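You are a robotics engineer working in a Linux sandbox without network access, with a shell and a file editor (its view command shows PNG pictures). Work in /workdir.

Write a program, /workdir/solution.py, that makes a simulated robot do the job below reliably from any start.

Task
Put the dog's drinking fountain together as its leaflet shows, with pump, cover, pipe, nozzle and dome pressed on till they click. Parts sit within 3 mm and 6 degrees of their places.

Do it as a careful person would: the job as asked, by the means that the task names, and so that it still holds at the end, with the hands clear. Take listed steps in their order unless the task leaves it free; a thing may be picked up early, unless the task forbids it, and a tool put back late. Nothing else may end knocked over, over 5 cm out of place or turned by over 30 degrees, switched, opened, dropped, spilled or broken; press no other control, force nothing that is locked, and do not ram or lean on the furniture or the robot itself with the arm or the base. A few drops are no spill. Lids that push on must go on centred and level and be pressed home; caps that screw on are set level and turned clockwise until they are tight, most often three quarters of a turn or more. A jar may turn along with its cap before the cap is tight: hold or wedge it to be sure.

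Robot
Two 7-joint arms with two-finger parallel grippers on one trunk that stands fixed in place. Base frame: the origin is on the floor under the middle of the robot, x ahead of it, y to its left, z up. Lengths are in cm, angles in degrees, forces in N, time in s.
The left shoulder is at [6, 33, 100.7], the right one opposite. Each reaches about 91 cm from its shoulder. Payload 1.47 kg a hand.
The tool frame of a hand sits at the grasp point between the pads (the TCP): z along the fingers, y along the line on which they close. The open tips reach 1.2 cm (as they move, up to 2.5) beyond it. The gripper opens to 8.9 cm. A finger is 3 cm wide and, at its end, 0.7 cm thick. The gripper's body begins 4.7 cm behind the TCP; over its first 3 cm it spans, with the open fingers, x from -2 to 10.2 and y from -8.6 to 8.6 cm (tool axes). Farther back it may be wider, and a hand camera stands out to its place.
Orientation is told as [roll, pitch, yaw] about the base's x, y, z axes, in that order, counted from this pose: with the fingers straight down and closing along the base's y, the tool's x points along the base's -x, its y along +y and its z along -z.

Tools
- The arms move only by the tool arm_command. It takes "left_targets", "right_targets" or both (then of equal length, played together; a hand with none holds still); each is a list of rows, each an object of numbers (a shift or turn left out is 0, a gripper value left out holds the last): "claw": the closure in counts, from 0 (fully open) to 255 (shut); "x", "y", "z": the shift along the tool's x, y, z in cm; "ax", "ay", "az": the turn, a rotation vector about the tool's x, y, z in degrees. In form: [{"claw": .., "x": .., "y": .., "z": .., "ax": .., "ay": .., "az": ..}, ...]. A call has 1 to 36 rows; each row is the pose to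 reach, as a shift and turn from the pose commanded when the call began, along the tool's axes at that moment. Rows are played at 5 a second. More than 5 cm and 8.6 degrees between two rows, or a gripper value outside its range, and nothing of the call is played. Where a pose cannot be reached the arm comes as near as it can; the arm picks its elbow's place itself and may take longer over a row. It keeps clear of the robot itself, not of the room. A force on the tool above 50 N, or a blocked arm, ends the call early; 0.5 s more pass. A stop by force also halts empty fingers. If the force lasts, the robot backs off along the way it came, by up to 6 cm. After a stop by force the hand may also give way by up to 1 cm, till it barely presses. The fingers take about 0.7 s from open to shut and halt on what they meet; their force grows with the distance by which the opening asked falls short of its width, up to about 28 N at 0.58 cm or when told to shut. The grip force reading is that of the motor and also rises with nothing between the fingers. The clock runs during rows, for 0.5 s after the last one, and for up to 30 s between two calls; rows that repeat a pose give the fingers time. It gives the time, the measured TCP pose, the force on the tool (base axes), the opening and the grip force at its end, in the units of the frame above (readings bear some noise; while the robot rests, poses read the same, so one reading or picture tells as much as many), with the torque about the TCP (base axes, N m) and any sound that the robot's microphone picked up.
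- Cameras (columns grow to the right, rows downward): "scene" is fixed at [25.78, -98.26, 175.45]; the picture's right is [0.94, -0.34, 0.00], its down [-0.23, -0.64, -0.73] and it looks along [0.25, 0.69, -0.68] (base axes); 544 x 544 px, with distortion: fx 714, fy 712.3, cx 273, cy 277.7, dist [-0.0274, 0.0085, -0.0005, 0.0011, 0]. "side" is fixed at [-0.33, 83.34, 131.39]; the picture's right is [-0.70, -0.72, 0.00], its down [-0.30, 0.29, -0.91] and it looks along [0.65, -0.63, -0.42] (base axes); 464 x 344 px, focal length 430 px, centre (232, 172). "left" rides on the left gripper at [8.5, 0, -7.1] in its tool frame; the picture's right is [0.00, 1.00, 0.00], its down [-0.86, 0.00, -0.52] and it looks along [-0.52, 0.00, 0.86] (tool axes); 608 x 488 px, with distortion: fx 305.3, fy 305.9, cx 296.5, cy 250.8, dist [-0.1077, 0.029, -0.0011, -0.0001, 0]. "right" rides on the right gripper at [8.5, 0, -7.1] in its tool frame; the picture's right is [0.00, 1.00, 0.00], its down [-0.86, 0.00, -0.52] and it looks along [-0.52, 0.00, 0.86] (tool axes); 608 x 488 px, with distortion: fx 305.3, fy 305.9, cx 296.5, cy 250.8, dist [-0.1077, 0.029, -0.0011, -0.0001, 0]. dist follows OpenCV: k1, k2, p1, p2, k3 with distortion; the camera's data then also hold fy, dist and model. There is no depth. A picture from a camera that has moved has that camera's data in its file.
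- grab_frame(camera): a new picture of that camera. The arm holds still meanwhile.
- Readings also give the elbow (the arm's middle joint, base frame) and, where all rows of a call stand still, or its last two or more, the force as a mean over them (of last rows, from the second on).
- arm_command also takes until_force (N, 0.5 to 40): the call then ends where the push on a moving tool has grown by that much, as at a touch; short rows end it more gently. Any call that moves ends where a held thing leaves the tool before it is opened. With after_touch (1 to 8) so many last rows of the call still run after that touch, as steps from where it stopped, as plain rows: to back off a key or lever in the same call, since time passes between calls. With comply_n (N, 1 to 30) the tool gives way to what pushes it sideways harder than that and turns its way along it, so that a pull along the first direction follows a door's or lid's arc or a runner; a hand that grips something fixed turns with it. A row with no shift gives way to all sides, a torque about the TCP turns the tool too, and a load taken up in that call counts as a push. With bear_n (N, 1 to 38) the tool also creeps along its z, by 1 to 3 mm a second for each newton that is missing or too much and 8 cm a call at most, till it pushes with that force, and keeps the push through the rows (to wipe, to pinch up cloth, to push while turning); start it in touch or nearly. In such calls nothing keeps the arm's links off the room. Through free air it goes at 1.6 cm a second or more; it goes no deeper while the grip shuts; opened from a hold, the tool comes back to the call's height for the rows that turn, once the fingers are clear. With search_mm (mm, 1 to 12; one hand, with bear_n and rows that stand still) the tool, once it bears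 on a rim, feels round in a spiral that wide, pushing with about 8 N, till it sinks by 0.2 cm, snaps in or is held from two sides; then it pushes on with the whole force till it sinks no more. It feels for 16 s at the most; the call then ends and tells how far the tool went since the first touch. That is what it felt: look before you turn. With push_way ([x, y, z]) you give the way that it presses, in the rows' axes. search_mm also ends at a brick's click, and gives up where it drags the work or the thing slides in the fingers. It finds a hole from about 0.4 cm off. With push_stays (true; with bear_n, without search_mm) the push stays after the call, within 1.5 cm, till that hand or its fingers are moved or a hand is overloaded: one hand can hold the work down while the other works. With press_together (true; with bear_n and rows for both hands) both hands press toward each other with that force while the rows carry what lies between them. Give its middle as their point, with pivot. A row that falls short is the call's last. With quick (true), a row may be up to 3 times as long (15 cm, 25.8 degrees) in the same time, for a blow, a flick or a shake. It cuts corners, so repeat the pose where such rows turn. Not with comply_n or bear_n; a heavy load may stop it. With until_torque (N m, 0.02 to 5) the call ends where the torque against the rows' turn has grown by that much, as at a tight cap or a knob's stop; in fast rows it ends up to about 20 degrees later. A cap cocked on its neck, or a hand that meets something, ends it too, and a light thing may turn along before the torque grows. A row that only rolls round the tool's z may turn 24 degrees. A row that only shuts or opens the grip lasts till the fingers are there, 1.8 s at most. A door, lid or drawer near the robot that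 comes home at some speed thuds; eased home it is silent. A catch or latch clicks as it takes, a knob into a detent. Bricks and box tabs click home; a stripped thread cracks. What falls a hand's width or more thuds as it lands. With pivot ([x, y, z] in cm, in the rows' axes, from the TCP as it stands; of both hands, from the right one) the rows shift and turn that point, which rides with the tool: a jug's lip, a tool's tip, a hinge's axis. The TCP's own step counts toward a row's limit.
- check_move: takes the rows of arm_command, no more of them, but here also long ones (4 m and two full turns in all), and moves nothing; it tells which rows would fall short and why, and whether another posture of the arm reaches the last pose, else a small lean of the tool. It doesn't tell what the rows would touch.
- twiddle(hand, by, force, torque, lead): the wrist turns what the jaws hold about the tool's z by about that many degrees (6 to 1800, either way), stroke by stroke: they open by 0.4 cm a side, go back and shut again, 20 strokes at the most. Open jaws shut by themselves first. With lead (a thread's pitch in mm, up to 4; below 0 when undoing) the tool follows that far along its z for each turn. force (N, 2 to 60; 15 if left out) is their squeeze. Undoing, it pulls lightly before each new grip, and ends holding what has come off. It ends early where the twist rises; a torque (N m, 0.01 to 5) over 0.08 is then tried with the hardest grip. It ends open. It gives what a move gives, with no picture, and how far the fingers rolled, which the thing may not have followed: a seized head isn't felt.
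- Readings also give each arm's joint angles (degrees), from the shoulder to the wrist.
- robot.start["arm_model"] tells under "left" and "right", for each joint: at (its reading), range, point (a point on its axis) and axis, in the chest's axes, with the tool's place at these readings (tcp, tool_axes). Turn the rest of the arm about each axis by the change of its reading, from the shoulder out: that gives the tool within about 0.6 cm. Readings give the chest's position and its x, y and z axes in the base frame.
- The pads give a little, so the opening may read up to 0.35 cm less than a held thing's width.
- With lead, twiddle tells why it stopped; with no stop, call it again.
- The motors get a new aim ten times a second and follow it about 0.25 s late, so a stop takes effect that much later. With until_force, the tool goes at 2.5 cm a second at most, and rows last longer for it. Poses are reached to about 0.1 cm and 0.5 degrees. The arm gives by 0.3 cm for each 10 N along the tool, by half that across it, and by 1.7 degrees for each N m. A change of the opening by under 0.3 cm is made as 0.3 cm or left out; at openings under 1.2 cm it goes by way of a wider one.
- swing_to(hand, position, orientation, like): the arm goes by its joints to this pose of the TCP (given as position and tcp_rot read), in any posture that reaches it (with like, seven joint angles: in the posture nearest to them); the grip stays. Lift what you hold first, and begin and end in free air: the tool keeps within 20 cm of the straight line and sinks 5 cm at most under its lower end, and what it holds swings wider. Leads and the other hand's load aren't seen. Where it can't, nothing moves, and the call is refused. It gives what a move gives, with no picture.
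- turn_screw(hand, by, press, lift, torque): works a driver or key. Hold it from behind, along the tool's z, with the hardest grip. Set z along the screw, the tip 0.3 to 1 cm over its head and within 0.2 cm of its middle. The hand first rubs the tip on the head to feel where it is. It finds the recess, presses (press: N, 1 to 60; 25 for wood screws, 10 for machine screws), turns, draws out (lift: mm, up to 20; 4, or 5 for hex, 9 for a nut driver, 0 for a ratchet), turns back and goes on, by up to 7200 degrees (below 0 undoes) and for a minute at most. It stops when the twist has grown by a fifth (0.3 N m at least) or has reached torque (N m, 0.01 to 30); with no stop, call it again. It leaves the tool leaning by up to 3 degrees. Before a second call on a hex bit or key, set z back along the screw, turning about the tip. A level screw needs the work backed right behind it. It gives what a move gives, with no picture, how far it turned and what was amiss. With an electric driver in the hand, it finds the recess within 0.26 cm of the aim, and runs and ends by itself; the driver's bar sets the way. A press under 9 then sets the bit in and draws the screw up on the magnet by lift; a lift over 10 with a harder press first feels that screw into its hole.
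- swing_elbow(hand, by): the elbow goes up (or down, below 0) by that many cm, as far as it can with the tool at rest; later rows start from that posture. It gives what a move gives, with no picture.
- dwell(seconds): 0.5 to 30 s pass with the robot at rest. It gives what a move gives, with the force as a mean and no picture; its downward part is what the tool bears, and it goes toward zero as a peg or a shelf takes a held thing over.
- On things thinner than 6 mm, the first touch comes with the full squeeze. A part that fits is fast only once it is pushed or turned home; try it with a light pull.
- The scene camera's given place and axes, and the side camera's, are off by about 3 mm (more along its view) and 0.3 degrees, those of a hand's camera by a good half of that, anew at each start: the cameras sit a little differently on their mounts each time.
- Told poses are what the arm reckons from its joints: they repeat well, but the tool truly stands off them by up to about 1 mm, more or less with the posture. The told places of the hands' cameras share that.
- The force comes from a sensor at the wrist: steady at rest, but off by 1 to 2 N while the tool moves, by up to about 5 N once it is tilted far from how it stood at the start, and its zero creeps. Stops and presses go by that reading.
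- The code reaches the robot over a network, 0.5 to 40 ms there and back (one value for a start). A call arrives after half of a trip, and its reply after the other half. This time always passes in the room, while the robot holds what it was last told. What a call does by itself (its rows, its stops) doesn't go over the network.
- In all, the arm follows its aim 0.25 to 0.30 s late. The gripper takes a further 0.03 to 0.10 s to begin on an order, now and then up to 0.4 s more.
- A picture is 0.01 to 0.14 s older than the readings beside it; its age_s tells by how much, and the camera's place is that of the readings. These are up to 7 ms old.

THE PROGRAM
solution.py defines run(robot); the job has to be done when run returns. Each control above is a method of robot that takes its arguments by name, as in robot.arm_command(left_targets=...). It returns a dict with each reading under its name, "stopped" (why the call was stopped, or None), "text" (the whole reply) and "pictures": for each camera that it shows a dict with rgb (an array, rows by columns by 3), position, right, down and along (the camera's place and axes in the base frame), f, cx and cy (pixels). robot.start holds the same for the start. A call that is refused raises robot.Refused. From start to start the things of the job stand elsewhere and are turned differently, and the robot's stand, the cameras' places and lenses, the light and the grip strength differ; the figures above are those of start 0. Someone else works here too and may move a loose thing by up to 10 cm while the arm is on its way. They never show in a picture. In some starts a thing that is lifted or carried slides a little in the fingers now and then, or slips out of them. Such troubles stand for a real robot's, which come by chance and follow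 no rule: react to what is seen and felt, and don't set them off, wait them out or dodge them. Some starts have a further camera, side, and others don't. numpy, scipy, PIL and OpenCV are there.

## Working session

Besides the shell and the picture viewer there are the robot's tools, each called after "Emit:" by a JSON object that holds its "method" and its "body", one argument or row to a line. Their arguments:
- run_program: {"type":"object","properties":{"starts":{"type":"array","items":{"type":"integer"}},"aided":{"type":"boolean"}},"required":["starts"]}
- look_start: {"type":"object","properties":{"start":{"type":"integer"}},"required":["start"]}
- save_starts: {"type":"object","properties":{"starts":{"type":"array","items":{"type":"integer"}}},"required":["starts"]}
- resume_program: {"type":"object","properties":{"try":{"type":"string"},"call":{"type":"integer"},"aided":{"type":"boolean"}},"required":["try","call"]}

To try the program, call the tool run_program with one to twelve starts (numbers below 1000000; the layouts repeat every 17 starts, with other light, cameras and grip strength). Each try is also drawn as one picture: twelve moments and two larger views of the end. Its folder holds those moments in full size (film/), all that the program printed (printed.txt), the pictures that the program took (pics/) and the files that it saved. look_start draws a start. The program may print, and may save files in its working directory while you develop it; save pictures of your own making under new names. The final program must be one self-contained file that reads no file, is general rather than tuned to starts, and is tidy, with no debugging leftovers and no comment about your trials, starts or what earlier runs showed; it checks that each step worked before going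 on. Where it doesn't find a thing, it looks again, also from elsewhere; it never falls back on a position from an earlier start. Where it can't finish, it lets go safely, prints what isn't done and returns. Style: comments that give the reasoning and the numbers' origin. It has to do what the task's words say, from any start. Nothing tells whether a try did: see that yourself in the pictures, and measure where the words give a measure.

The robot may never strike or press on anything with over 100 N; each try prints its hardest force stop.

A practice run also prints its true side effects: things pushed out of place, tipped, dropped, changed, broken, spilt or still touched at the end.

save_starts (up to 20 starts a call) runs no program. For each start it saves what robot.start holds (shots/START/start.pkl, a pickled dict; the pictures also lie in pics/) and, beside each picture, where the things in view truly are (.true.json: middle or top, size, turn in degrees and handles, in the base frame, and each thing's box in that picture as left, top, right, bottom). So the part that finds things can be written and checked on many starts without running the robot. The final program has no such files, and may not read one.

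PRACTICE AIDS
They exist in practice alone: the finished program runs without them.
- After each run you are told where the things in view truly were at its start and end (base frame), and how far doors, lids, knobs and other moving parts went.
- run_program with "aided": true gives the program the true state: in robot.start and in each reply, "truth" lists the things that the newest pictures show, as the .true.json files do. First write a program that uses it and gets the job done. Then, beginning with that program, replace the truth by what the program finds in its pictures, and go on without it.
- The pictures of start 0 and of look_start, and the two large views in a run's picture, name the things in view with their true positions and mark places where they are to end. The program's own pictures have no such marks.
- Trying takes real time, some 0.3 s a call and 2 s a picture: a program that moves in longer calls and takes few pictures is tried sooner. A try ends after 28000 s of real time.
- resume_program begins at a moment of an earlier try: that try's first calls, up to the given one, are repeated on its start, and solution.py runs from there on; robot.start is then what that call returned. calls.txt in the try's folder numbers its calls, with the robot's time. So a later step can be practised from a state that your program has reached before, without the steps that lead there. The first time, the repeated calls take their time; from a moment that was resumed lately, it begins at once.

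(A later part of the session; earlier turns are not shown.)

Emit:
{"method": "run_program", "body": {
  "starts": [51,52,53,54,55,56,57,58,60,62,63,65],
  "aided": true
}}

```text
start 51: the program ran to its end; ended at 287 s after 136 calls; force stops 0; side effects: none; picture: runs/023_start51/film.png
truly, at the start (base frame, cm): fountain basin middle [76.1, 12.1, 77.1], turned 78.0 degrees; impeller middle [63.3, 34.9, 75.3], turned -136.0 degrees; foam sleeve middle [72.9, -30.5, 75.7], turned -67.0 degrees; slotted tower middle [53.6, 17.7, 78.0], turned -70.0 degrees; filter holder middle [74.3, 50.6, 75.5], turned 152.0 degrees; charcoal filter middle [60.8, -37.5, 74.9], turned 88.0 degrees; charcoal filter middle [50.6, -34.6, 74.9], turned -17.0 degrees; steel drinking plate middle [75.8, -16.2, 75.2], turned -45.0 degrees; pump middle [50.7, -5.6, 75.6], turned 8.0 degrees; pump cover middle [55.3, -14.5, 75.6], turned -63.0 degrees; riser pipe middle [52.1, 35.9, 79.1], turned -72.0 degrees; nozzle middle [60.8, 5.7, 75.3], turned -100.0 degrees; splash dome middle [73.8, 37.0, 75.0], turned 61.0 degrees; peg stand middle [52.1, 35.9, 75.9], turned -72.0 degrees
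truly, at the end (base frame, cm): fountain basin middle [76.1, 12.1, 77.1], turned 78.0 degrees; impeller middle [51.1, 46.7, 75.0], turned -89.0 degrees; foam sleeve middle [72.9, -30.5, 75.7], turned -67.0 degrees; slotted tower middle [53.6, 17.7, 78.0], turned -70.0 degrees; filter holder middle [74.3, 50.6, 75.5], turned 152.0 degrees; charcoal filter middle [60.8, -37.5, 74.9], turned 88.0 degrees; charcoal filter middle [50.6, -34.6, 74.9], turned -17.0 degrees; steel drinking plate middle [75.8, -16.2, 75.2], turned -45.0 degrees; pump middle [76.1, 12.1, 76.2], turned 38.0 degrees; pump cover middle [55.3, -14.5, 75.6], turned -63.0 degrees; riser pipe middle [52.1, 35.9, 79.1], turned -72.0 degrees; nozzle middle [60.8, 5.7, 75.3], turned -100.0 degrees; splash dome middle [73.8, 37.0, 75.0], turned 61.0 degrees; peg stand middle [52.1, 35.9, 75.9], turned -72.0 degrees
The drops: [('dome', False, 0.4), ('charcoal filter', False, 0.4), ('impeller', False, 0.2), ('nozzle', False, 0.8)]
The impeller: slipped (test).
The impeller: there is no way to bring it to its place.
The impeller: there is no way to bring it to its place.
The impeller: it has to be taken in another way.
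The impeller: the impeller is no longer where it was.
The impeller: the hand met something on its way down.
Not done: the impeller could not be fitted.
{'arm_command': 691.1, 'grab_frame': 51.3, 'check_move': 46.6} real 1011 cpu 100 mounts [array([-0.11,  0.28,  0.14]), array([-0.23,  0.08,  0.08])] level 74.01025373976556

start 52: the program ran to its end; ended at 1254 s after 660 calls; force stops 0; side effects: none; picture: runs/023_start52/film.png
truly, at the start (base frame, cm): fountain basin middle [70.6, 4.2, 77.1], turned -98.0 degrees; impeller middle [77.5, 25.2, 75.3], turned 27.0 degrees; foam sleeve middle [52.3, -35.1, 75.7], turned 165.0 degrees; slotted tower middle [53.8, 5.7, 78.0], turned 15.0 degrees; filter holder middle [67.0, 24.4, 75.5], turned 169.0 degrees; charcoal filter middle [57.1, -16.2, 74.9], turned -35.0 degrees; charcoal filter middle [72.9, -42.3, 74.9], turned -17.0 degrees; steel drinking plate middle [87.0, -23.3, 75.2], turned 127.0 degrees; pump middle [69.5, -32.6, 75.6], turned -136.0 degrees; pump cover middle [60.0, -29.9, 75.6], turned -50.0 degrees; riser pipe middle [53.7, 23.9, 79.1], turned -91.0 degrees; nozzle middle [62.4, 35.2, 75.3], turned 173.0 degrees; splash dome middle [81.4, 42.7, 75.0], turned 124.0 degrees; peg stand middle [53.7, 23.9, 75.9], turned -91.0 degrees
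truly, at the end (base frame, cm): fountain basin middle [70.5, 4.1, 77.1], turned -98.0 degrees; foam sleeve middle [70.4, 4.1, 77.3], turned -179.0 degrees; slotted tower middle [70.4, 4.1, 78.6], turned 14.0 degrees; filter holder middle [70.5, 4.1, 83.3], turned 150.0 degrees; charcoal filter middle [71.9, 6.7, 83.7], turned -31.0 degrees; charcoal filter middle [68.3, -24.9, 76.5], turned 130.0 degrees; steel drinking plate middle [87.0, -23.3, 75.2], turned 127.0 degrees; pump middle [70.5, 4.1, 76.2], turned -105.0 degrees; pump cover middle [70.5, 4.1, 78.8], turned -28.0 degrees; riser pipe middle [70.5, 4.1, 83.5], turned -106.0 degrees; nozzle middle [62.4, 35.2, 75.3], turned 173.0 degrees; splash dome middle [81.4, 42.7, 75.0], turned 124.0 degrees
The drops: [('slotted tower', True, 0.7), ('steel plate', False, 0.8), ('pump cover', True, 0.3), ('foam sleeve', True, 0.9)]
The pump cover: slipped (test).
The foam sleeve: slipped (test).
The slotted tower: slipped (test).
The charcoal filter: stopped in row 4 (right hand): the held thing left the tool; the commanded pose is now the measured one.
The charcoal filter: stopped in row 4 (right hand): the held thing left the tool; the commanded pose is now the measured one.
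The charcoal filter: it is nowhere to be seen.
The charcoal filter: it is nowhere to be seen.
The charcoal filter: it is nowhere to be seen.
The charcoal filter: it is nowhere to be seen.
The charcoal filter: it is nowhere to be seen.
Not done: the charcoal filter could not be fitted.
{'arm_command': 3795.5, 'grab_frame': 211.3, 'check_move': 26.4, 'swing_to': 241.5} real 4529 cpu 164 mounts [array([-0.32,  0.01, -0.03]), array([-0.16, -0.01,  0.11])] level 74.01025373976556

start 53: the program ran to its end; ended at 851 s after 571 calls; force stops 0; side effects: none; picture: runs/023_start53/film.png
truly, at the start (base frame, cm): fountain basin middle [70.6, 6.5, 77.1], turned -9.0 degrees; impeller middle [53.9, 6.0, 75.3], turned -154.0 degrees; foam sleeve middle [50.9, -21.3, 75.7], turned 32.0 degrees; slotted tower middle [84.2, 28.8, 78.0], turned -155.0 degrees; filter holder middle [68.1, 46.8, 75.5], turned 157.0 degrees; charcoal filter middle [61.4, -13.8, 74.9], turned 97.0 degrees; charcoal filter middle [59.2, -37.7, 74.9], turned -101.0 degrees; steel drinking plate middle [76.1, -14.5, 75.2], turned 74.0 degrees; pump middle [79.6, -30.1, 75.6], turned 47.0 degrees; pump cover middle [48.4, -4.4, 75.6], turned 135.0 degrees; riser pipe middle [49.4, 30.2, 79.1], turned -83.0 degrees; nozzle middle [62.2, 26.6, 75.3], turned 169.0 degrees; splash dome middle [61.9, 34.5, 75.0], turned 161.0 degrees; peg stand middle [49.4, 30.2, 75.9], turned -83.0 degrees
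truly, at the end (base frame, cm): fountain basin middle [70.6, 6.5, 77.1], turned -9.0 degrees; impeller middle [70.7, 6.5, 77.5], turned -137.0 degrees; foam sleeve middle [70.6, 6.5, 77.3], turned 74.0 degrees; slotted tower middle [70.7, 6.5, 78.6], turned -168.0 degrees; filter holder middle [70.7, 6.5, 83.3], turned 141.0 degrees; charcoal filter middle [69.1, 4.0, 83.7], turned 144.0 degrees; charcoal filter middle [72.5, 8.6, 83.7], turned -39.0 degrees; steel drinking plate middle [70.6, 6.5, 85.2], turned 92.0 degrees; pump middle [70.6, 6.5, 76.2], turned 74.0 degrees; pump cover middle [70.6, 6.5, 78.8], turned 164.0 degrees; riser pipe middle [70.6, 6.5, 83.5], turned -98.0 degrees; nozzle middle [70.6, 6.5, 88.2], turned -35.0 degrees; splash dome middle [70.6, 6.5, 89.9], turned 139.0 degrees; peg stand middle [49.4, 30.2, 75.9], turned -83.0 degrees
The drops: [('dome', True, 0.1), ('nozzle', True, 1.0), ('foam sleeve', False, 0.5), ('charcoal filter', False, 0.7)]
The foam sleeve: slipped (test).
The charcoal filter: slipped (test).
The nozzle: slipped (test).
The check: filter[ 0.4 -0.4  0. ]/0 nozzle[-0.  0.  0.]/0 clicks 4
The dome: slipped (test).
The dome: stopped in row 2 (left hand): the held thing left the tool; the commanded pose is now the measured one.
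The check: filter[ 0.4 -0.4  0. ]/0 nozzle[-0.  0.  0.]/0 dome[0.  0.  0.1]/0 clicks 5
The fountain is put together.
{'arm_command': 3307.1, 'grab_frame': 128.2, 'check_move': 51.6} real 3715 cpu 94 mounts [array([ 0.15,  0.01, -0.28]), array([-0.15, -0.11,  0.11])] level 73.96025373976556

start 54: the program ran to its end; ended at 952 s after 486 calls; force stops 0; side effects: none; picture: runs/023_start54/film.png
truly, at the start (base frame, cm): fountain basin middle [66.1, 1.5, 77.1], turned -94.0 degrees; impeller middle [56.7, 38.1, 75.3], turned -91.0 degrees; foam sleeve middle [54.4, -37.3, 75.7], turned -69.0 degrees; slotted tower middle [62.8, 24.0, 78.0], turned 59.0 degrees; filter holder middle [84.1, 39.8, 75.5], turned 146.0 degrees; charcoal filter middle [60.0, -21.6, 74.9], turned -70.0 degrees; charcoal filter middle [64.4, -43.5, 74.9], turned 89.0 degrees; steel drinking plate middle [74.9, -25.3, 75.2], turned 169.0 degrees; pump middle [51.9, -14.4, 75.6], turned 4.0 degrees; pump cover middle [44.4, -0.7, 75.6], turned 30.0 degrees; riser pipe middle [48.7, 20.0, 79.1], turned -93.0 degrees; nozzle middle [53.5, 44.4, 75.3], turned 18.0 degrees; splash dome middle [91.3, 21.1, 75.0], turned 153.0 degrees; peg stand middle [48.7, 20.0, 75.9], turned -93.0 degrees
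truly, at the end (base frame, cm): fountain basin middle [66.1, 1.5, 77.1], turned -94.0 degrees; impeller middle [66.2, 1.5, 77.5], turned -131.0 degrees; foam sleeve middle [66.2, 1.5, 77.3], turned -47.0 degrees; slotted tower middle [61.2, 4.4, 80.4], turned 51.0 degrees; filter holder middle [84.1, 39.8, 75.5], turned 146.0 degrees; charcoal filter middle [60.0, -21.6, 74.9], turned -70.0 degrees; charcoal filter middle [64.4, -43.5, 74.9], turned 89.0 degrees; steel drinking plate middle [74.9, -25.3, 75.2], turned 169.0 degrees; pump middle [66.1, 1.5, 76.2], turned 11.0 degrees; pump cover middle [66.1, 1.5, 78.8], turned 46.0 degrees; riser pipe middle [66.1, 1.5, 83.5], turned -107.0 degrees; nozzle middle [53.5, 44.4, 75.3], turned 18.0 degrees; splash dome middle [91.3, 21.1, 75.0], turned 153.0 degrees
The drops: [('pump cover', False, 0.8), ('nozzle', False, 0.4), ('charcoal filter', True, 0.9), ('slotted tower', False, 1.0)]
The pump cover: slipped (test).
The slotted tower: slipped (test).
The slotted tower: it is nowhere to be seen.
The slotted tower: it is nowhere to be seen.
The slotted tower: it is nowhere to be seen.
The slotted tower: it is nowhere to be seen.
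The slotted tower: it is nowhere to be seen.
Not done: the slotted tower could not be fitted.
{'arm_command': 2523.5, 'grab_frame': 175.1, 'check_move': 30.0, 'swing_to': 236.5} real 3259 cpu 166 mounts [array([ 0.08, -0.14, -0.04]), array([-0.05, -0.09,  0.33])] level 74.06025373976556

start 55: the program ran to its end; ended at 501 s after 338 calls; force stops 0; side effects: none; picture: runs/023_start55/film.png
truly, at the start (base frame, cm): fountain basin middle [67.1, 6.7, 77.1], turned 90.0 degrees; impeller middle [58.4, 20.8, 75.3], turned 150.0 degrees; foam sleeve middle [64.1, -8.1, 75.7], turned -95.0 degrees; slotted tower middle [71.1, 25.2, 78.0], turned 97.0 degrees; filter holder middle [74.6, 45.0, 75.5], turned 57.0 degrees; charcoal filter middle [53.3, -23.7, 74.9], turned 16.0 degrees; charcoal filter middle [50.2, -34.6, 74.9], turned 3.0 degrees; steel drinking plate middle [77.3, -19.9, 75.2], turned 111.0 degrees; pump middle [48.9, -10.7, 75.6], turned 74.0 degrees; pump cover middle [49.5, 19.8, 75.6], turned 164.0 degrees; riser pipe middle [50.4, 33.5, 79.1], turned -82.0 degrees; nozzle middle [80.5, 32.5, 75.3], turned -83.0 degrees; splash dome middle [82.9, 24.2, 75.0], turned -67.0 degrees; peg stand middle [50.4, 33.5, 75.9], turned -82.0 degrees
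truly, at the end (base frame, cm): fountain basin middle [67.1, 6.7, 77.1], turned 90.0 degrees; impeller middle [67.0, 6.7, 77.5], turned 0.0 degrees; foam sleeve middle [67.1, 6.7, 77.3], turned -120.0 degrees; slotted tower middle [71.1, 25.2, 78.0], turned 97.0 degrees; filter holder middle [74.6, 45.0, 75.5], turned 57.0 degrees; charcoal filter middle [53.3, -23.7, 74.9], turned 16.0 degrees; charcoal filter middle [50.2, -34.6, 74.9], turned 3.0 degrees; steel drinking plate middle [77.3, -19.9, 75.2], turned 111.0 degrees; pump middle [67.1, 6.7, 76.2], turned 71.0 degrees; pump cover middle [67.1, 6.7, 78.8], turned 148.0 degrees; riser pipe middle [65.2, 12.0, 75.5], turned -91.0 degrees; nozzle middle [80.5, 32.5, 75.3], turned -83.0 degrees; splash dome middle [82.9, 24.2, 75.0], turned -67.0 degrees; peg stand middle [50.4, 33.5, 75.9], turned -82.0 degrees
The drops: [('dome', False, 0.4), ('riser pipe', False, 0.2), ('pump', False, 0.7), ('impeller', False, 0.4)]
The pump: slipped (test).
The impeller: slipped (test).
The riser pipe: slipped (test).
The riser pipe: its top is -0.9 cm off.
The riser pipe: it has to be taken in another way.
The riser pipe: its top is -0.9 cm off.
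The riser pipe: there is no way to bring it to its place.
The riser pipe: there is no way to bring it to its place.
Not done: the riser pipe could not be fitted.
{'arm_command': 1395.1, 'grab_frame': 88.7, 'check_move': 73.3, 'swing_to': 14.1} real 1762 cpu 92 mounts [array([ 0.2 ,  0.1 , -0.05]), array([-0.27,  0.17,  0.54])] level 74.04025373976556

start 56: the program ran to its end; ended at 1442 s after 735 calls; force stops 0; side effects: none; picture: runs/023_start56/film.png
truly, at the start (base frame, cm): fountain basin middle [68.5, 9.3, 77.1], turned -5.0 degrees; impeller middle [53.2, 25.7, 76.1], turned -9.0 degrees; foam sleeve middle [51.9, -30.8, 75.7], turned 167.0 degrees; slotted tower middle [67.5, 26.8, 78.0], turned 171.0 degrees; filter holder middle [71.0, 42.3, 75.5], turned -166.0 degrees; charcoal filter middle [45.4, 10.1, 74.9], turned 60.0 degrees; charcoal filter middle [62.3, -23.0, 74.9], turned 52.0 degrees; steel drinking plate middle [80.7, -20.2, 75.2], turned 108.0 degrees; pump middle [72.3, -35.1, 75.6], turned -68.0 degrees; pump cover middle [57.5, -10.5, 75.6], turned -165.0 degrees; riser pipe middle [53.8, 32.2, 79.1], turned -75.0 degrees; nozzle middle [63.2, 28.5, 75.3], turned 89.0 degrees; splash dome middle [84.0, 31.5, 75.0], turned -93.0 degrees; peg stand middle [53.8, 32.2, 75.9], turned -75.0 degrees
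truly, at the end (base frame, cm): fountain basin middle [68.5, 9.3, 77.1], turned -5.0 degrees; impeller middle [68.5, 9.2, 77.5], turned 27.0 degrees; foam sleeve middle [68.6, 9.2, 77.3], turned -170.0 degrees; slotted tower middle [68.6, 9.3, 78.6], turned 161.0 degrees; filter holder middle [68.5, 9.3, 83.3], turned 165.0 degrees; charcoal filter middle [69.2, 12.0, 83.7], turned -14.0 degrees; charcoal filter middle [63.1, 6.9, 75.4], turned 127.0 degrees; steel drinking plate middle [80.7, -20.2, 75.2], turned 108.0 degrees; pump middle [68.5, 9.3, 76.2], turned -43.0 degrees; pump cover middle [68.5, 9.3, 78.8], turned -135.0 degrees; riser pipe middle [68.5, 9.3, 83.5], turned -90.0 degrees; nozzle middle [62.5, 28.9, 75.4], turned 49.0 degrees; splash dome middle [84.0, 31.5, 75.0], turned -93.0 degrees; peg stand middle [53.8, 32.2, 75.9], turned -75.0 degrees
The drops: [('slotted tower', False, 0.8), ('charcoal filter', False, 0.9), ('pump', True, 0.8), ('filter holder', False, 0.1)]
The pump: slipped (test).
The foam sleeve: the foam sleeve is no longer where it was.
The slotted tower: slipped (test).
The filter holder: slipped (test).
The charcoal filter: slipped (test).
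The charcoal filter: it is nowhere to be seen.
The charcoal filter: it is nowhere to be seen.
The charcoal filter: it is nowhere to be seen.
The charcoal filter: it is nowhere to be seen.
The charcoal filter: it is nowhere to be seen.
The charcoal filter: it is nowhere to be seen.
Not done: the charcoal filter could not be fitted.
{'arm_command': 4031.8, 'grab_frame': 265.9, 'check_move': 42.2, 'swing_to': 365.7} real 5045 cpu 208 mounts [array([-0.05, -0.13, -0.03]), array([-0.04,  0.08, -0.15])] level 74.05025373976557

start 57: the program ran to its end; ended at 371 s after 158 calls; force stops 0; side effects: none; picture: runs/023_start57/film.png
truly, at the start (base frame, cm): fountain basin middle [66.6, 0.9, 77.1], turned -170.0 degrees; impeller middle [55.8, 40.1, 75.3], turned -156.0 degrees; foam sleeve middle [61.4, -25.2, 75.7], turned 108.0 degrees; slotted tower middle [61.2, 25.0, 78.0], turned -171.0 degrees; filter holder middle [77.5, 40.0, 75.5], turned -116.0 degrees; charcoal filter middle [46.9, -4.4, 74.9], turned 135.0 degrees; charcoal filter middle [52.9, -37.5, 74.9], turned 7.0 degrees; steel drinking plate middle [75.7, -24.0, 75.2], turned 29.0 degrees; pump middle [52.4, -24.1, 75.6], turned -127.0 degrees; pump cover middle [63.6, -40.1, 75.6], turned -133.0 degrees; riser pipe middle [49.4, 24.8, 79.1], turned -89.0 degrees; nozzle middle [82.5, 13.5, 75.3], turned 33.0 degrees; splash dome middle [73.5, 26.6, 75.0], turned -80.0 degrees; peg stand middle [49.4, 24.8, 75.9], turned -89.0 degrees
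truly, at the end (base frame, cm): 
The drops: [('charcoal filter', False, 0.5), ('impeller', False, 0.6), ('riser pipe', False, 0.4), ('foam sleeve', False, 1.0)]
The pump: the pump is no longer where it was.
The impeller: slipped (test).
The impeller: there is no way to bring it to its place.
The impeller: there is no way to bring it to its place.
The impeller: there is no way to bring it to its place.
The impeller: there is no way to bring it to its place.
The impeller: there is no way to bring it to its place.
Not done: the impeller could not be fitted.
{'arm_command': 949.6, 'grab_frame': 70.8, 'check_move': 8.3, 'swing_to': 28.9} real 1284 cpu 121 mounts [array([0.13, 0.27, 0.08]), array([-0.15,  0.14,  0.11])] level 74.05025373976557

start 58: the program ran to its end; ended at 822 s after 553 calls; force stops 0; side effects: none; picture: runs/023_start58/film.png
truly, at the start (base frame, cm): fountain basin middle [66.9, 9.6, 77.1], turned -84.0 degrees; impeller middle [47.4, 27.1, 75.3], turned -102.0 degrees; foam sleeve middle [44.7, -16.2, 75.7], turned 59.0 degrees; slotted tower middle [63.6, 27.7, 78.0], turned -55.0 degrees; filter holder middle [72.7, 49.3, 75.5], turned 65.0 degrees; charcoal filter middle [46.5, 0.9, 74.9], turned 127.0 degrees; charcoal filter middle [64.3, -37.4, 74.9], turned -60.0 degrees; steel drinking plate middle [65.7, -15.6, 75.2], turned -86.0 degrees; pump middle [48.3, 19.9, 75.6], turned -113.0 degrees; pump cover middle [51.6, -27.5, 75.6], turned -150.0 degrees; riser pipe middle [53.4, 34.7, 79.1], turned -87.0 degrees; nozzle middle [48.6, 42.3, 75.8], turned -177.0 degrees; splash dome middle [79.5, 28.8, 75.0], turned 127.0 degrees; peg stand middle [53.4, 34.7, 75.9], turned -87.0 degrees
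truly, at the end (base frame, cm): fountain basin middle [66.9, 9.6, 77.1], turned -84.0 degrees; impeller middle [66.9, 9.5, 77.5], turned -105.0 degrees; foam sleeve middle [66.9, 9.5, 77.3], turned 95.0 degrees; slotted tower middle [66.9, 9.6, 78.6], turned -76.0 degrees; filter holder middle [66.9, 9.6, 83.3], turned 17.0 degrees; charcoal filter middle [65.9, 12.3, 83.7], turned 17.0 degrees; charcoal filter middle [67.6, 7.0, 83.7], turned -163.0 degrees; steel drinking plate middle [66.9, 9.6, 85.2], turned -71.0 degrees; pump middle [66.9, 9.6, 76.2], turned -111.0 degrees; pump cover middle [66.9, 9.6, 78.8], turned -104.0 degrees; riser pipe middle [66.9, 9.6, 83.5], turned -102.0 degrees; nozzle middle [66.9, 9.6, 88.2], turned 166.0 degrees; splash dome middle [66.9, 9.6, 89.9], turned 128.0 degrees; peg stand middle [53.4, 34.7, 75.9], turned -87.0 degrees
The drops: [('slotted tower', False, 0.9), ('charcoal filter', False, 0.4), ('pump cover', False, 0.5), ('filter holder', False, 0.4)]
The impeller: the impeller is no longer where it was.
The pump cover: slipped (test).
The slotted tower: slipped (test).
The filter holder: slipped (test).
The charcoal filter: slipped (test).
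The nozzle: it has to be taken in another way.
The check: filter[-0.2 -0.   0. ]/0 nozzle[-0.  0.  0.]/0 clicks 4
The check: filter[-0.2 -0.   0. ]/0 nozzle[-0.  0.  0.]/0 dome[0.  0.  0.1]/0 clicks 5
The fountain is put together.
{'arm_command': 3068.8, 'grab_frame': 129.2, 'check_move': 132.1} real 3562 cpu 98 mounts [array([-0.08,  0.08, -0.14]), array([-0.28,  0.14,  0.12])] level 74.04025373976556

start 60: the program ran to its end; ended at 880 s after 597 calls; force stops 1, the hardest at 50 N; side effects: none; picture: runs/023_start60/film.png
truly, at the start (base frame, cm): fountain basin middle [69.1, -2.2, 77.1], turned -88.0 degrees; impeller middle [56.1, 42.0, 75.3], turned -116.0 degrees; foam sleeve middle [54.1, -35.9, 75.7], turned -49.0 degrees; slotted tower middle [67.3, 36.5, 78.0], turned -15.0 degrees; filter holder middle [76.1, 18.1, 75.5], turned -63.0 degrees; charcoal filter middle [70.5, -24.8, 74.9], turned -81.0 degrees; charcoal filter middle [69.0, -48.5, 74.9], turned 21.0 degrees; steel drinking plate middle [86.6, -37.8, 75.2], turned 139.0 degrees; pump middle [55.1, -20.6, 75.6], turned -9.0 degrees; pump cover middle [57.9, -27.0, 75.6], turned -163.0 degrees; riser pipe middle [54.7, 24.9, 79.1], turned -90.0 degrees; nozzle middle [74.6, 34.2, 75.3], turned 154.0 degrees; splash dome middle [49.9, 7.5, 75.0], turned -158.0 degrees; peg stand middle [54.7, 24.9, 75.9], turned -90.0 degrees
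truly, at the end (base frame, cm): fountain basin middle [69.1, -2.2, 77.1], turned -88.0 degrees; impeller middle [69.1, -2.2, 77.5], turned -153.0 degrees; foam sleeve middle [69.1, -2.2, 77.3], turned -9.0 degrees; slotted tower middle [69.1, -2.2, 78.6], turned -10.0 degrees; filter holder middle [69.1, -2.2, 83.3], turned -60.0 degrees; charcoal filter middle [71.6, -0.9, 83.7], turned -59.0 degrees; charcoal filter middle [66.8, -3.8, 83.7], turned 121.0 degrees; steel drinking plate middle [69.1, -2.2, 85.2], turned 164.0 degrees; pump middle [69.1, -2.2, 76.2], turned 50.0 degrees; pump cover middle [69.1, -2.2, 78.8], turned -133.0 degrees; riser pipe middle [69.1, -2.2, 83.5], turned -106.0 degrees; nozzle middle [69.1, -2.2, 88.2], turned 87.0 degrees; splash dome middle [69.1, -2.2, 89.9], turned -176.0 degrees
The drops: [('slotted tower', False, 0.7), ('charcoal filter', False, 1.0), ('steel plate', True, 0.8), ('foam sleeve', False, 1.0)]
The foam sleeve: slipped (test).
The slotted tower: slipped (test).
The charcoal filter: slipped (test).
The charcoal filter: the fingers did not close on it as they should.
The steel plate: slipped (test).
The check: filter[ 0.2 -0.3  0. ]/0 nozzle[ 0. -0.  0.]/1 clicks 4
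The check: filter[ 0.2 -0.3  0. ]/0 nozzle[ 0. -0.  0.]/0 dome[ 0.  -0.   0.1]/0 clicks 5
The fountain is put together.
{'arm_command': 3378.1, 'grab_frame': 126.1, 'check_move': 111.9} real 3833 cpu 99 mounts [array([-0.02,  0.19,  0.09]), array([-0.1 ,  0.16, -0.08])] level 74.04025373976556

start 62: the program ran to its end; ended at 1237 s after 680 calls; force stops 0; side effects: none; picture: runs/023_start62/film.png
truly, at the start (base frame, cm): fountain basin middle [75.8, 13.2, 77.1], turned 7.0 degrees; impeller middle [55.4, 48.9, 75.3], turned 66.0 degrees; foam sleeve middle [61.5, -26.1, 75.7], turned -90.0 degrees; slotted tower middle [76.0, 31.8, 78.0], turned -81.0 degrees; filter holder middle [70.6, 52.0, 75.5], turned -57.0 degrees; charcoal filter middle [64.2, -9.1, 74.9], turned 88.0 degrees; charcoal filter middle [73.9, -32.9, 74.9], turned -32.0 degrees; steel drinking plate middle [77.9, -7.9, 75.2], turned -93.0 degrees; pump middle [66.1, -18.5, 75.6], turned -74.0 degrees; pump cover middle [57.1, -15.2, 75.6], turned 166.0 degrees; riser pipe middle [55.4, 35.5, 79.1], turned -102.0 degrees; nozzle middle [51.0, 21.2, 75.3], turned -95.0 degrees; splash dome middle [49.1, 8.8, 75.0], turned 98.0 degrees; peg stand middle [55.4, 35.5, 75.9], turned -102.0 degrees
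truly, at the end (base frame, cm): fountain basin middle [75.9, 13.2, 77.1], turned 7.0 degrees; impeller middle [75.8, 13.2, 77.5], turned 15.0 degrees; foam sleeve middle [75.9, 13.2, 77.3], turned -67.0 degrees; slotted tower middle [75.9, 13.2, 78.6], turned 85.0 degrees; filter holder middle [75.8, 13.2, 83.3], turned -49.0 degrees; charcoal filter middle [73.8, 11.4, 83.7], turned 131.0 degrees; charcoal filter middle [77.8, 15.1, 83.7], turned -49.0 degrees; steel drinking plate middle [63.5, 18.9, 78.6], turned -83.0 degrees; pump middle [75.9, 13.2, 76.2], turned -30.0 degrees; pump cover middle [75.9, 13.2, 78.8], turned -164.0 degrees; riser pipe middle [75.9, 13.2, 83.5], turned -119.0 degrees; nozzle middle [51.0, 21.2, 75.3], turned -95.0 degrees; splash dome middle [49.1, 8.8, 75.0], turned 98.0 degrees; peg stand middle [55.3, 35.5, 75.9], turned -102.0 degrees
The drops: [('slotted tower', True, 0.6), ('steel plate', False, 1.0), ('impeller', False, 0.5), ('charcoal filter', False, 0.5)]
The impeller: slipped (test).
The slotted tower: slipped (test).
The charcoal filter: slipped (test).
The steel plate: slipped (test).
The steel plate: it is nowhere to be seen.
The steel plate: it is nowhere to be seen.
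The steel plate: it is nowhere to be seen.
The steel plate: it is nowhere to be seen.
The steel plate: it is nowhere to be seen.
Not done: the steel plate could not be fitted.
{'arm_command': 3746.9, 'grab_frame': 206.9, 'check_move': 46.0, 'swing_to': 211.7} real 4473 cpu 135 mounts [array([-0.07,  0.08,  0.11]), array([-0.17,  0.04,  0.37])] level 74.03025373976557

start 63: the program ran to its end; ended at 955 s after 466 calls; force stops 0; side effects: none; picture: runs/023_start63/film.png
truly, at the start (base frame, cm): fountain basin middle [70.9, -4.5, 77.1], turned -91.0 degrees; impeller middle [50.2, 29.8, 75.3], turned 63.0 degrees; foam sleeve middle [59.1, -32.2, 75.7], turned -125.0 degrees; slotted tower middle [73.3, 35.7, 78.0], turned -21.0 degrees; filter holder middle [74.0, 19.2, 75.5], turned -30.0 degrees; charcoal filter middle [50.7, -21.5, 74.9], turned 149.0 degrees; charcoal filter middle [77.8, -46.9, 74.9], turned 160.0 degrees; steel drinking plate middle [85.4, -34.3, 75.2], turned 0.0 degrees; pump middle [50.8, 12.9, 75.6], turned -100.0 degrees; pump cover middle [65.6, -19.7, 75.6], turned -168.0 degrees; riser pipe middle [59.9, 20.5, 79.1], turned -85.0 degrees; nozzle middle [65.8, 40.5, 75.3], turned -91.0 degrees; splash dome middle [52.3, 39.6, 75.0], turned 70.0 degrees; peg stand middle [59.9, 20.5, 75.9], turned -85.0 degrees
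truly, at the end (base frame, cm): fountain basin middle [70.9, -4.5, 77.1], turned -91.0 degrees; impeller middle [70.9, -4.6, 77.5], turned 31.0 degrees; foam sleeve middle [70.8, -4.6, 77.3], turned -97.0 degrees; slotted tower middle [96.6, 40.6, 77.0], turned -150.0 degrees; filter holder middle [74.3, 17.0, 75.5], turned -25.0 degrees; charcoal filter middle [50.7, -21.5, 74.9], turned 149.0 degrees; charcoal filter middle [77.8, -46.9, 74.9], turned 160.0 degrees; steel drinking plate middle [85.4, -34.3, 75.2], turned 0.0 degrees; pump middle [70.9, -4.5, 76.2], turned -115.0 degrees; pump cover middle [70.9, -4.5, 78.8], turned -168.0 degrees; riser pipe middle [70.9, -4.5, 83.5], turned -106.0 degrees; nozzle middle [65.8, 40.5, 75.3], turned -91.0 degrees; splash dome middle [52.3, 39.6, 75.0], turned 70.0 degrees
The drops: [('charcoal filter', False, 0.1), ('slotted tower', False, 0.1), ('filter holder', False, 0.5)]
The slotted tower: slipped (test).
The slotted tower: it is nowhere to be seen.
The slotted tower: it is nowhere to be seen.
The slotted tower: it is nowhere to be seen.
The slotted tower: it is nowhere to be seen.
The slotted tower: it is nowhere to be seen.
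Not done: the slotted tower could not be fitted.
{'arm_command': 2656.2, 'grab_frame': 167.9, 'check_move': 13.9, 'swing_to': 272.9} real 3413 cpu 181 mounts [array([-0.11,  0.26,  0.13]), array([-0.19,  0.08, -0.15])] level 73.99025373976556

start 65: the program ran to its end; ended at 1146 s after 603 calls; force stops 0; side effects: none; picture: runs/023_start65/film.png
truly, at the start (base frame, cm): fountain basin middle [63.7, 4.6, 77.1], turned -87.0 degrees; impeller middle [74.0, 27.5, 75.3], turned -161.0 degrees; foam sleeve middle [49.9, -35.1, 75.7], turned -30.0 degrees; slotted tower middle [65.9, 23.4, 78.0], turned 162.0 degrees; filter holder middle [59.1, 49.4, 75.5], turned 18.0 degrees; charcoal filter middle [80.6, 10.7, 74.9], turned -111.0 degrees; charcoal filter middle [61.9, -35.2, 74.9], turned -164.0 degrees; steel drinking plate middle [74.2, -18.9, 75.2], turned 82.0 degrees; pump middle [48.4, -8.1, 75.6], turned 180.0 degrees; pump cover middle [50.9, -26.1, 75.6], turned -13.0 degrees; riser pipe middle [52.5, 29.4, 79.1], turned -75.0 degrees; nozzle middle [74.3, 32.3, 75.3], turned 77.0 degrees; splash dome middle [83.0, 36.0, 75.0], turned -116.0 degrees; peg stand middle [52.5, 29.4, 75.9], turned -75.0 degrees
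truly, at the end (base frame, cm): fountain basin middle [63.7, 4.6, 77.1], turned -87.0 degrees; impeller middle [63.7, 4.5, 77.5], turned 104.0 degrees; foam sleeve middle [63.7, 4.5, 77.3], turned -21.0 degrees; slotted tower middle [63.6, 4.5, 78.6], turned 147.0 degrees; filter holder middle [63.7, 4.5, 83.3], turned -29.0 degrees; charcoal filter middle [80.9, 10.4, 74.9], turned -107.0 degrees; charcoal filter middle [62.2, 1.9, 83.7], turned 151.0 degrees; steel drinking plate middle [74.2, -18.9, 75.2], turned 82.0 degrees; pump middle [63.7, 4.6, 76.2], turned -165.0 degrees; pump cover middle [63.7, 4.6, 78.8], turned 2.0 degrees; riser pipe middle [63.7, 4.6, 83.5], turned -104.0 degrees; nozzle middle [74.3, 32.3, 75.3], turned 77.0 degrees; splash dome middle [83.0, 36.0, 75.0], turned -116.0 degrees; peg stand middle [52.5, 29.4, 75.9], turned -75.0 degrees
The drops: [('pump', True, 0.1), ('riser pipe', False, 0.6), ('steel plate', True, 0.2), ('foam sleeve', False, 0.5)]
The pump: slipped (test).
The foam sleeve: slipped (test).
The riser pipe: slipped (test).
The charcoal filter: the fingers did not close on it as they should.
The charcoal filter: the fingers did not close on it as they should.
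The charcoal filter: the fingers did not close on it as they should.
The charcoal filter: the fingers did not close on it as they should.
The charcoal filter: the fingers did not close on it as they should.
The charcoal filter: the fingers did not close on it as they should.
The charcoal filter: the fingers did not close on it as they should.
Not done: the charcoal filter could not be fitted.
{'arm_command': 3688.3, 'grab_frame': 172.2, 'check_move': 36.5} real 4124 cpu 115 mounts [array([-0.19,  0.03,  0.02]), array([ 0.06, -0.06,  0.02])] level 73.98025373976556
```

```bash
cd /workdir; ls runs | tail -15; cat runs/023_start65/log.txt | cut -c1-220 | head -120
```

```text
022_start47
022_start49
022_start50
023_start51
023_start52
023_start53
023_start54
023_start55
023_start56
023_start57
023_start58
023_start60
023_start62
023_start63
023_start65
The drops: [('pump', True, 0.1), ('riser pipe', False, 0.6), ('steel plate', True, 0.2), ('foam sleeve', False, 0.5)]
 pic1 left t15 [ 51.9   52.03 105.09] tilt39 az-0 w8.88
 pic2 left t18 [ 51.78  30.03 105.1 ] tilt39 az-0 w8.88
 pic3 left t20 [ 51.93   7.93 105.22] tilt39 az0 w8.88
 pic4 right t28 [ 51.79 -52.07 105.85] tilt39 az-0 w8.88
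 pic5 right t30 [ 51.8  -29.96 105.18] tilt39 az0 w8.88
 pic6 right t33 [ 51.85  -7.96 105.22] tilt39 az0 w8.88
  search basin: 0.69 [63.67  4.72 77.12] lean0 e[-0.03  0.12  0.02] a0.0 cpu4
  search filter holder: 0.70 [58.94 49.56 75.5 ] lean0 e[-0.16  0.16 -0.  ] a0.0 y1.5 cpu2
  search steel plate: 0.66 [ 74.13 -18.84  75.2 ] lean0 e[-0.07  0.06 -0.  ] a0.0
  search peg stand: 0.59 [52.48 29.54 75.9 ] lean0 e[-0.02  0.14 -0.  ] a0.0 y0.1 cpu5
  search charcoal filter: 0.57 [80.4  10.86 74.81] lean0 e[-0.2   0.16 -0.09] a0.0 y-1.0 cpu5
  search charcoal filter: 0.60 [ 61.82 -35.12  74.81] lean0 e[-0.08  0.08 -0.09] a0.0 y-0.2 cpu4
  search slotted tower: 0.58 [65.86 23.55 78.  ] lean0 e[-0.04  0.15 -0.  ] a0.0
  search riser pipe: 0.60 [52.49 29.59 79.1 ] lean0 e[-0.01  0.19 -0.  ] a0.0
  search foam sleeve: 0.60 [ 49.93 -35.05  75.7 ] lean0 e[ 0.03  0.05 -0.  ] a0.0
  search dome: 0.72 [82.92 36.2  75.  ] lean0 e[-0.08  0.2  -0.  ] a0.0
  search pump cover: 0.51 [ 50.9  -25.94  75.6 ] lean0 e[-0.    0.16 -0.  ] a0.0
  search nozzle: 0.62 [74.12 32.44 75.3 ] lean90 e[-0.18  0.14 -0.  ] a2.4
  search pump: 0.61 [48.4  -8.05 75.6 ] lean0 e[ 0.    0.05 -0.  ] a0.0
  search impeller: none
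 pic7 left t71 [66.62 27.43 89.68] tilt39 az0 w8.88
  search impeller: 0.77 [73.9  27.64 75.25] lean0 e[-0.1   0.14 -0.05] a0.0
   lower free=True off[-0.08 -0.08 -0.04] q[47. 58. -9. 60.  9. 63. -7.]
   sink free=False off[-0.03  0.02  1.98]
     nudge d[0. 0. 0.] r0.1 F[-1.2  1.1  2.6] c[-0.02  0.02 -0.2 ]
     nudge d[ 0.   -0.01  0.  ] r0.1 F[-1.9  1.7  4. ] c[-0.06  0.06 -0.32]
     nudge d[0. 0. 0.] r0.1 F[0.  0.3 0.2] c[-0.   -0.01 -0.  ]
  FEEL -0.02 clicks=0 t89
ROUTE pump left [48.4  -8.05 77.77] tilt0 az-45 -> seat
 pic8 left t94 [48.37 -8.11 87.35] tilt0 az-45 w8.81
  confirm pump True 0.64 [48.35 -8.01 75.58] lean0 e[-0.05  0.09 -0.02] a0.0
   lower free=True off[-0.01 -0.   -0.05] q[ 54.  34. -12.  98.   9.  49.  -7.]
 pic9 left t99 [48.33 -8.01 80.38] tilt0 az-45 w4.92
  confirm pump True 0.67 [48.33 -8.04 75.58] lean0 e[-0.07  0.06 -0.02] a0.0
   lower free=True off[0.03 0.05 0.06] q[ 54.  37. -12.  99.  10.  45.  -7.]
   grip 0.0 -> 3.36 28.3N F[-0.4  0.  -0.1]
   grip 0.0 -> 2.69 28.4N F[-0.3 -0.2 -0.1]
  DROPPED pump at [48.38 -8.04 75.24]
The pump: slipped (test).
 pic10 left t108 [51.52 -9.76 85.56] tilt0 az-45 w2.69
  hold 0.63 d[0.05 0.02 1.34] r[-0.19 -0.78 -0.  ] e[-0.16  0.18 -0.12] a2.1
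   lower free=True off[0.07 0.06 0.01] q[ 52.  40. -11.  89.   8.  51.  -7.]
   sink free=False off[-0.01 -0.03  0.4 ]
 pic11 left t121 [55.55  4.67 97.05] tilt39 az-0 w8.81
  stack True 0.71 [63.63  4.79 77.11] e[-0.07  0.19  0.01] a0.0 top e[-0.07  0.19  0.01] a0.0
 pic12 right t130 [41.8  -8.01 98.52] tilt39 az-0 w8.88
ROUTE pump left [51.5  -9.75 78.17] tilt0 az-45 -> seat
 pic13 left t141 [51.6  -9.7  86.11] tilt0 az-45 w8.81
  confirm pump True 0.69 [51.5  -9.85 75.58] lean0 e[-0.1   0.05 -0.02] a0.0
   lower free=True off[ 0.01  0.04 -0.  ] q[ 72.  48. -39.  86.  33.  59. -21.]
 pic14 left t145 [51.51 -9.8  80.43] tilt0 az-45 w4.92
  confirm pump True 0.68 [51.56 -9.84 75.58] lean0 e[-0.04  0.06 -0.02] a0.0
   lower free=True off[ 0.02 -0.02 -0.02] q[ 71.  50. -38.  86.  34.  56. -21.]
   grip 0.0 -> 3.29 28.5N F[0.2 0.3 1.4]
 pic15 left t152 [60.35  6.67 86.03] tilt0 az-30 w3.29
  hold 0.61 d[-0.06 -0.01 -0.03] r[-0. -0.  0.] e[0.01 0.1  0.  ] a0.0
  stack True 0.62 [63.58  4.74 77.11] e[-0.12  0.14  0.01] a0.0 top e[-0.12  0.14  0.01] a0.0
   lower free=True off[0.09 0.07 0.  ] q[ 55.  52. -42.  79.  36.  63. -23.]
 pic16 left t156 [63.71  4.77 81.01] tilt0 az-30 w3.29
  hold 0.57 d[0.   0.02 0.  ] r[-0.  0. -0.] e[-0.04  0.08 -0.02] a0.0
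  stack True 0.62 [63.54  4.69 77.11] e[-0.16  0.09  0.01] a0.0 top e[-0.16  0.09  0.01] a0.0
   sink free=False off[ 0.07 -0.03  0.27]
     nudge d[ 0.    0.01 -0.01] r0.2 F[-0.4  0.3  5.2] c[-0.06  0.03 -0.4 ]
     nudge d[ 0.03  0.   -0.01] r0.2 F[-1.2  0.2  6.7] c[-0.08  0.04 -0.52]
     nudge d[-0.01  0.    0.  ] r0.2 F[0.3 0.1 0.3] c[ 0.03  0.   -0.01]
  INSERT True h0.17
   lower free=True off[0.05 0.05 0.  ] q[ 54.  51. -41.  79.  35.  63. -23.]
   sink free=False off[ 0.03 -0.03  0.94]
     nudge d[ 0.03 -0.01 -0.01] r0.3 F[-0.9  0.2  4.7] c[-0.07  0.03 -0.45]
     nudge d[ 0.05 -0.03 -0.01] r0.5 F[-2.9  0.8 11.7] c[-0.17  0.08 -0.9 ]
     nudge d[ 0.07 -0.03 -0.04] r0.3 F[-2.3  0.7 16.1] c[-0.33  0.15 -1.35]
     nudge d[ 0.06 -0.02 -0.05] r0.6 F[-2.4  0.4 22.4] c[-0.48  0.21 -1.8 ]
     nudge d[ 0.05 -0.01 -0.05] r0.6 F[-1.4  0.1 27.2] c[-0.63  0.26 -2.25]
  !! t177 left heard=snap stopped=None [63.56  4.68 80.28] tilt0 az-30 w1.47
     nudge d[-0.01  0.02 -0.13] r0.4 F[-3.2  0.5 32.4] c[-0.76  0.3  -2.71]
     nudge d[-0.05  0.01 -0.12] r0.3 F[-0.3  0.4 -0.2] c[-0.05  0.05 -0.12]
  FEEL 0.02 clicks=1 t180
ROUTE impeller left [73.9  27.64 77.82] tilt0 az63 -> seat
 pic17 left t187 [73.79 27.62 87.28] tilt0 az63 w8.81
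  confirm impeller True 0.83 [73.95 27.69 75.23] lean0 e[-0.05  0.19 -0.07] a0.0
   lower free=True off[ 0.04 -0.   -0.  ] q[ 31.  65. -52.  62.  48.  73.  49.]
 pic18 left t192 [73.99 27.69 79.91] tilt0 az65 w3.73
  confirm impeller True 0.79 [73.96 27.7  75.23] lean0 e[-0.04  0.2  -0.07] a0.0
   lower free=True off[-0.02 -0.   -0.04] q[ 31.  67. -50.  62.  49.  70.  48.]
   grip 0.0 -> 2.21 27.7N F[ 0.  -0.1  0.1]
 pic19 left t201 [60.8   6.23 85.46] tilt0 az-30 w2.21
  hold 0.85 d[-0.11  0.02 -0.07] r[0. 0. 0.] e[-0.01 -0.02  0.05] a1.3
  stack True 0.58 [63.58  4.68 77.11] e[-0.12  0.08  0.01] a0.0 top e[-0.11  0.08 -0.02] a0.0
   lower free=True off[-0.    0.08 -0.07] q[ 54.  50. -40.  79.  34.  64. -22.]
 pic20 left t204 [63.69  4.72 82.67] tilt0 az-30 w2.21
  hold 0.81 d[-0.03  0.01 -0.02] r[-0.  0.  0.] e[-0.05  0.06  0.08] a0.1
  stack True 0.61 [63.58  4.67 77.11] e[-0.12  0.07  0.01] a0.0 top e[-0.12  0.06 -0.02] a0.0
   sink free=True off[ 0.01 -0.02  0.03]
  INSERT True h0.48
   lower free=True off[-0.09 -0.01 -0.07] q[ 53.  50. -40.  80.  33.  63. -22.]
   sink free=False off[-0.01  0.11  1.13]
     nudge d[ 0.01 -0.04  0.  ] r0.1 F[-0.3  0.2  4. ] c[-0.05  0.02 -0.33]
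     nudge d[ 0.03 -0.08 -0.01] r0.5 F[-0.3  0.3  5.5] c[-0.08  0.07 -0.45]
     nudge d[ 0.01 -0.17  0.  ] r0.6 F[-0.2  0.3  1.3] c[ 0.03 -0.08 -0.01]
  FEEL 0.03 clicks=1 t220
ROUTE pump cover right [ 50.89 -25.94  76.82] tilt0 az15 -> seat
 pic21 right t231 [ 50.92 -25.9   86.05] tilt0 az15 w8.88
  confirm pump cover True 0.73 [ 50.86 -26.08  75.58] lean0 e[-0.04  0.02 -0.02] a0.0
   lower free=True off[ 0.   -0.01  0.02] q[  8.  12.   0. 132.   0.  36.  -7.]
 pic22 right t236 [ 50.86 -26.09  80.45] tilt0 az15 w4.88
  confirm pump cover True 0.75 [ 50.87 -26.07  75.58] lean0 e[-0.03  0.03 -0.02] a0.0
   lower free=True off[-0.02  0.06 -0.02] q[  9.  18.   0. 132.  -0.  31.  -6.]
   grip 0.0 -> 3.4 27.7N F[ 0.3 -0.2  0.6]
 pic23 right t243 [60.31  2.92 84.52] tilt0 az30 w3.4
  hold 0.65 d[-0.03  0.03 -0.02] r[ 0.  0. -0.] e[-0.09 -0.02  0.02] a0.1
  stack True 0.47 [63.66  4.54 77.11] e[-0.04 -0.06  0.01] a0.0 top e[-0.04  0.04 -0.07] a0.0
   lower free=True off[-0.02  0.02 -0.01] q[29. 54.  8. 60. -7. 66.  6.]
 pic24 right t247 [63.64  4.6  81.77] tilt0 az30 w3.4
  hold 0.65 d[ 0.03 -0.01  0.02] r[0. 0. 0.] e[-0.04 -0.01 -0.05] a0.1
  stack True 0.48 [63.62  4.5  77.11] e[-0.08 -0.1   0.01] a0.0 top e[-0.08  0.   -0.07] a0.0
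   sink free=False off[0.02 0.   0.53]
     nudge d[-0.02 -0.05 -0.29] r0.1 F[0.4 0.9 1.9] c[-0.06 -0.04 -0.4 ]
     nudge d[ 0.   -0.01 -0.29] r0.2 F[-0.8 -0.1  5. ] c[-0.05 -0.02 -0.67]
     nudge d[ 0.   -0.01 -0.29] r0.0 F[-1.5  0.1  7.1] c[-0.08 -0.03 -0.79]
```

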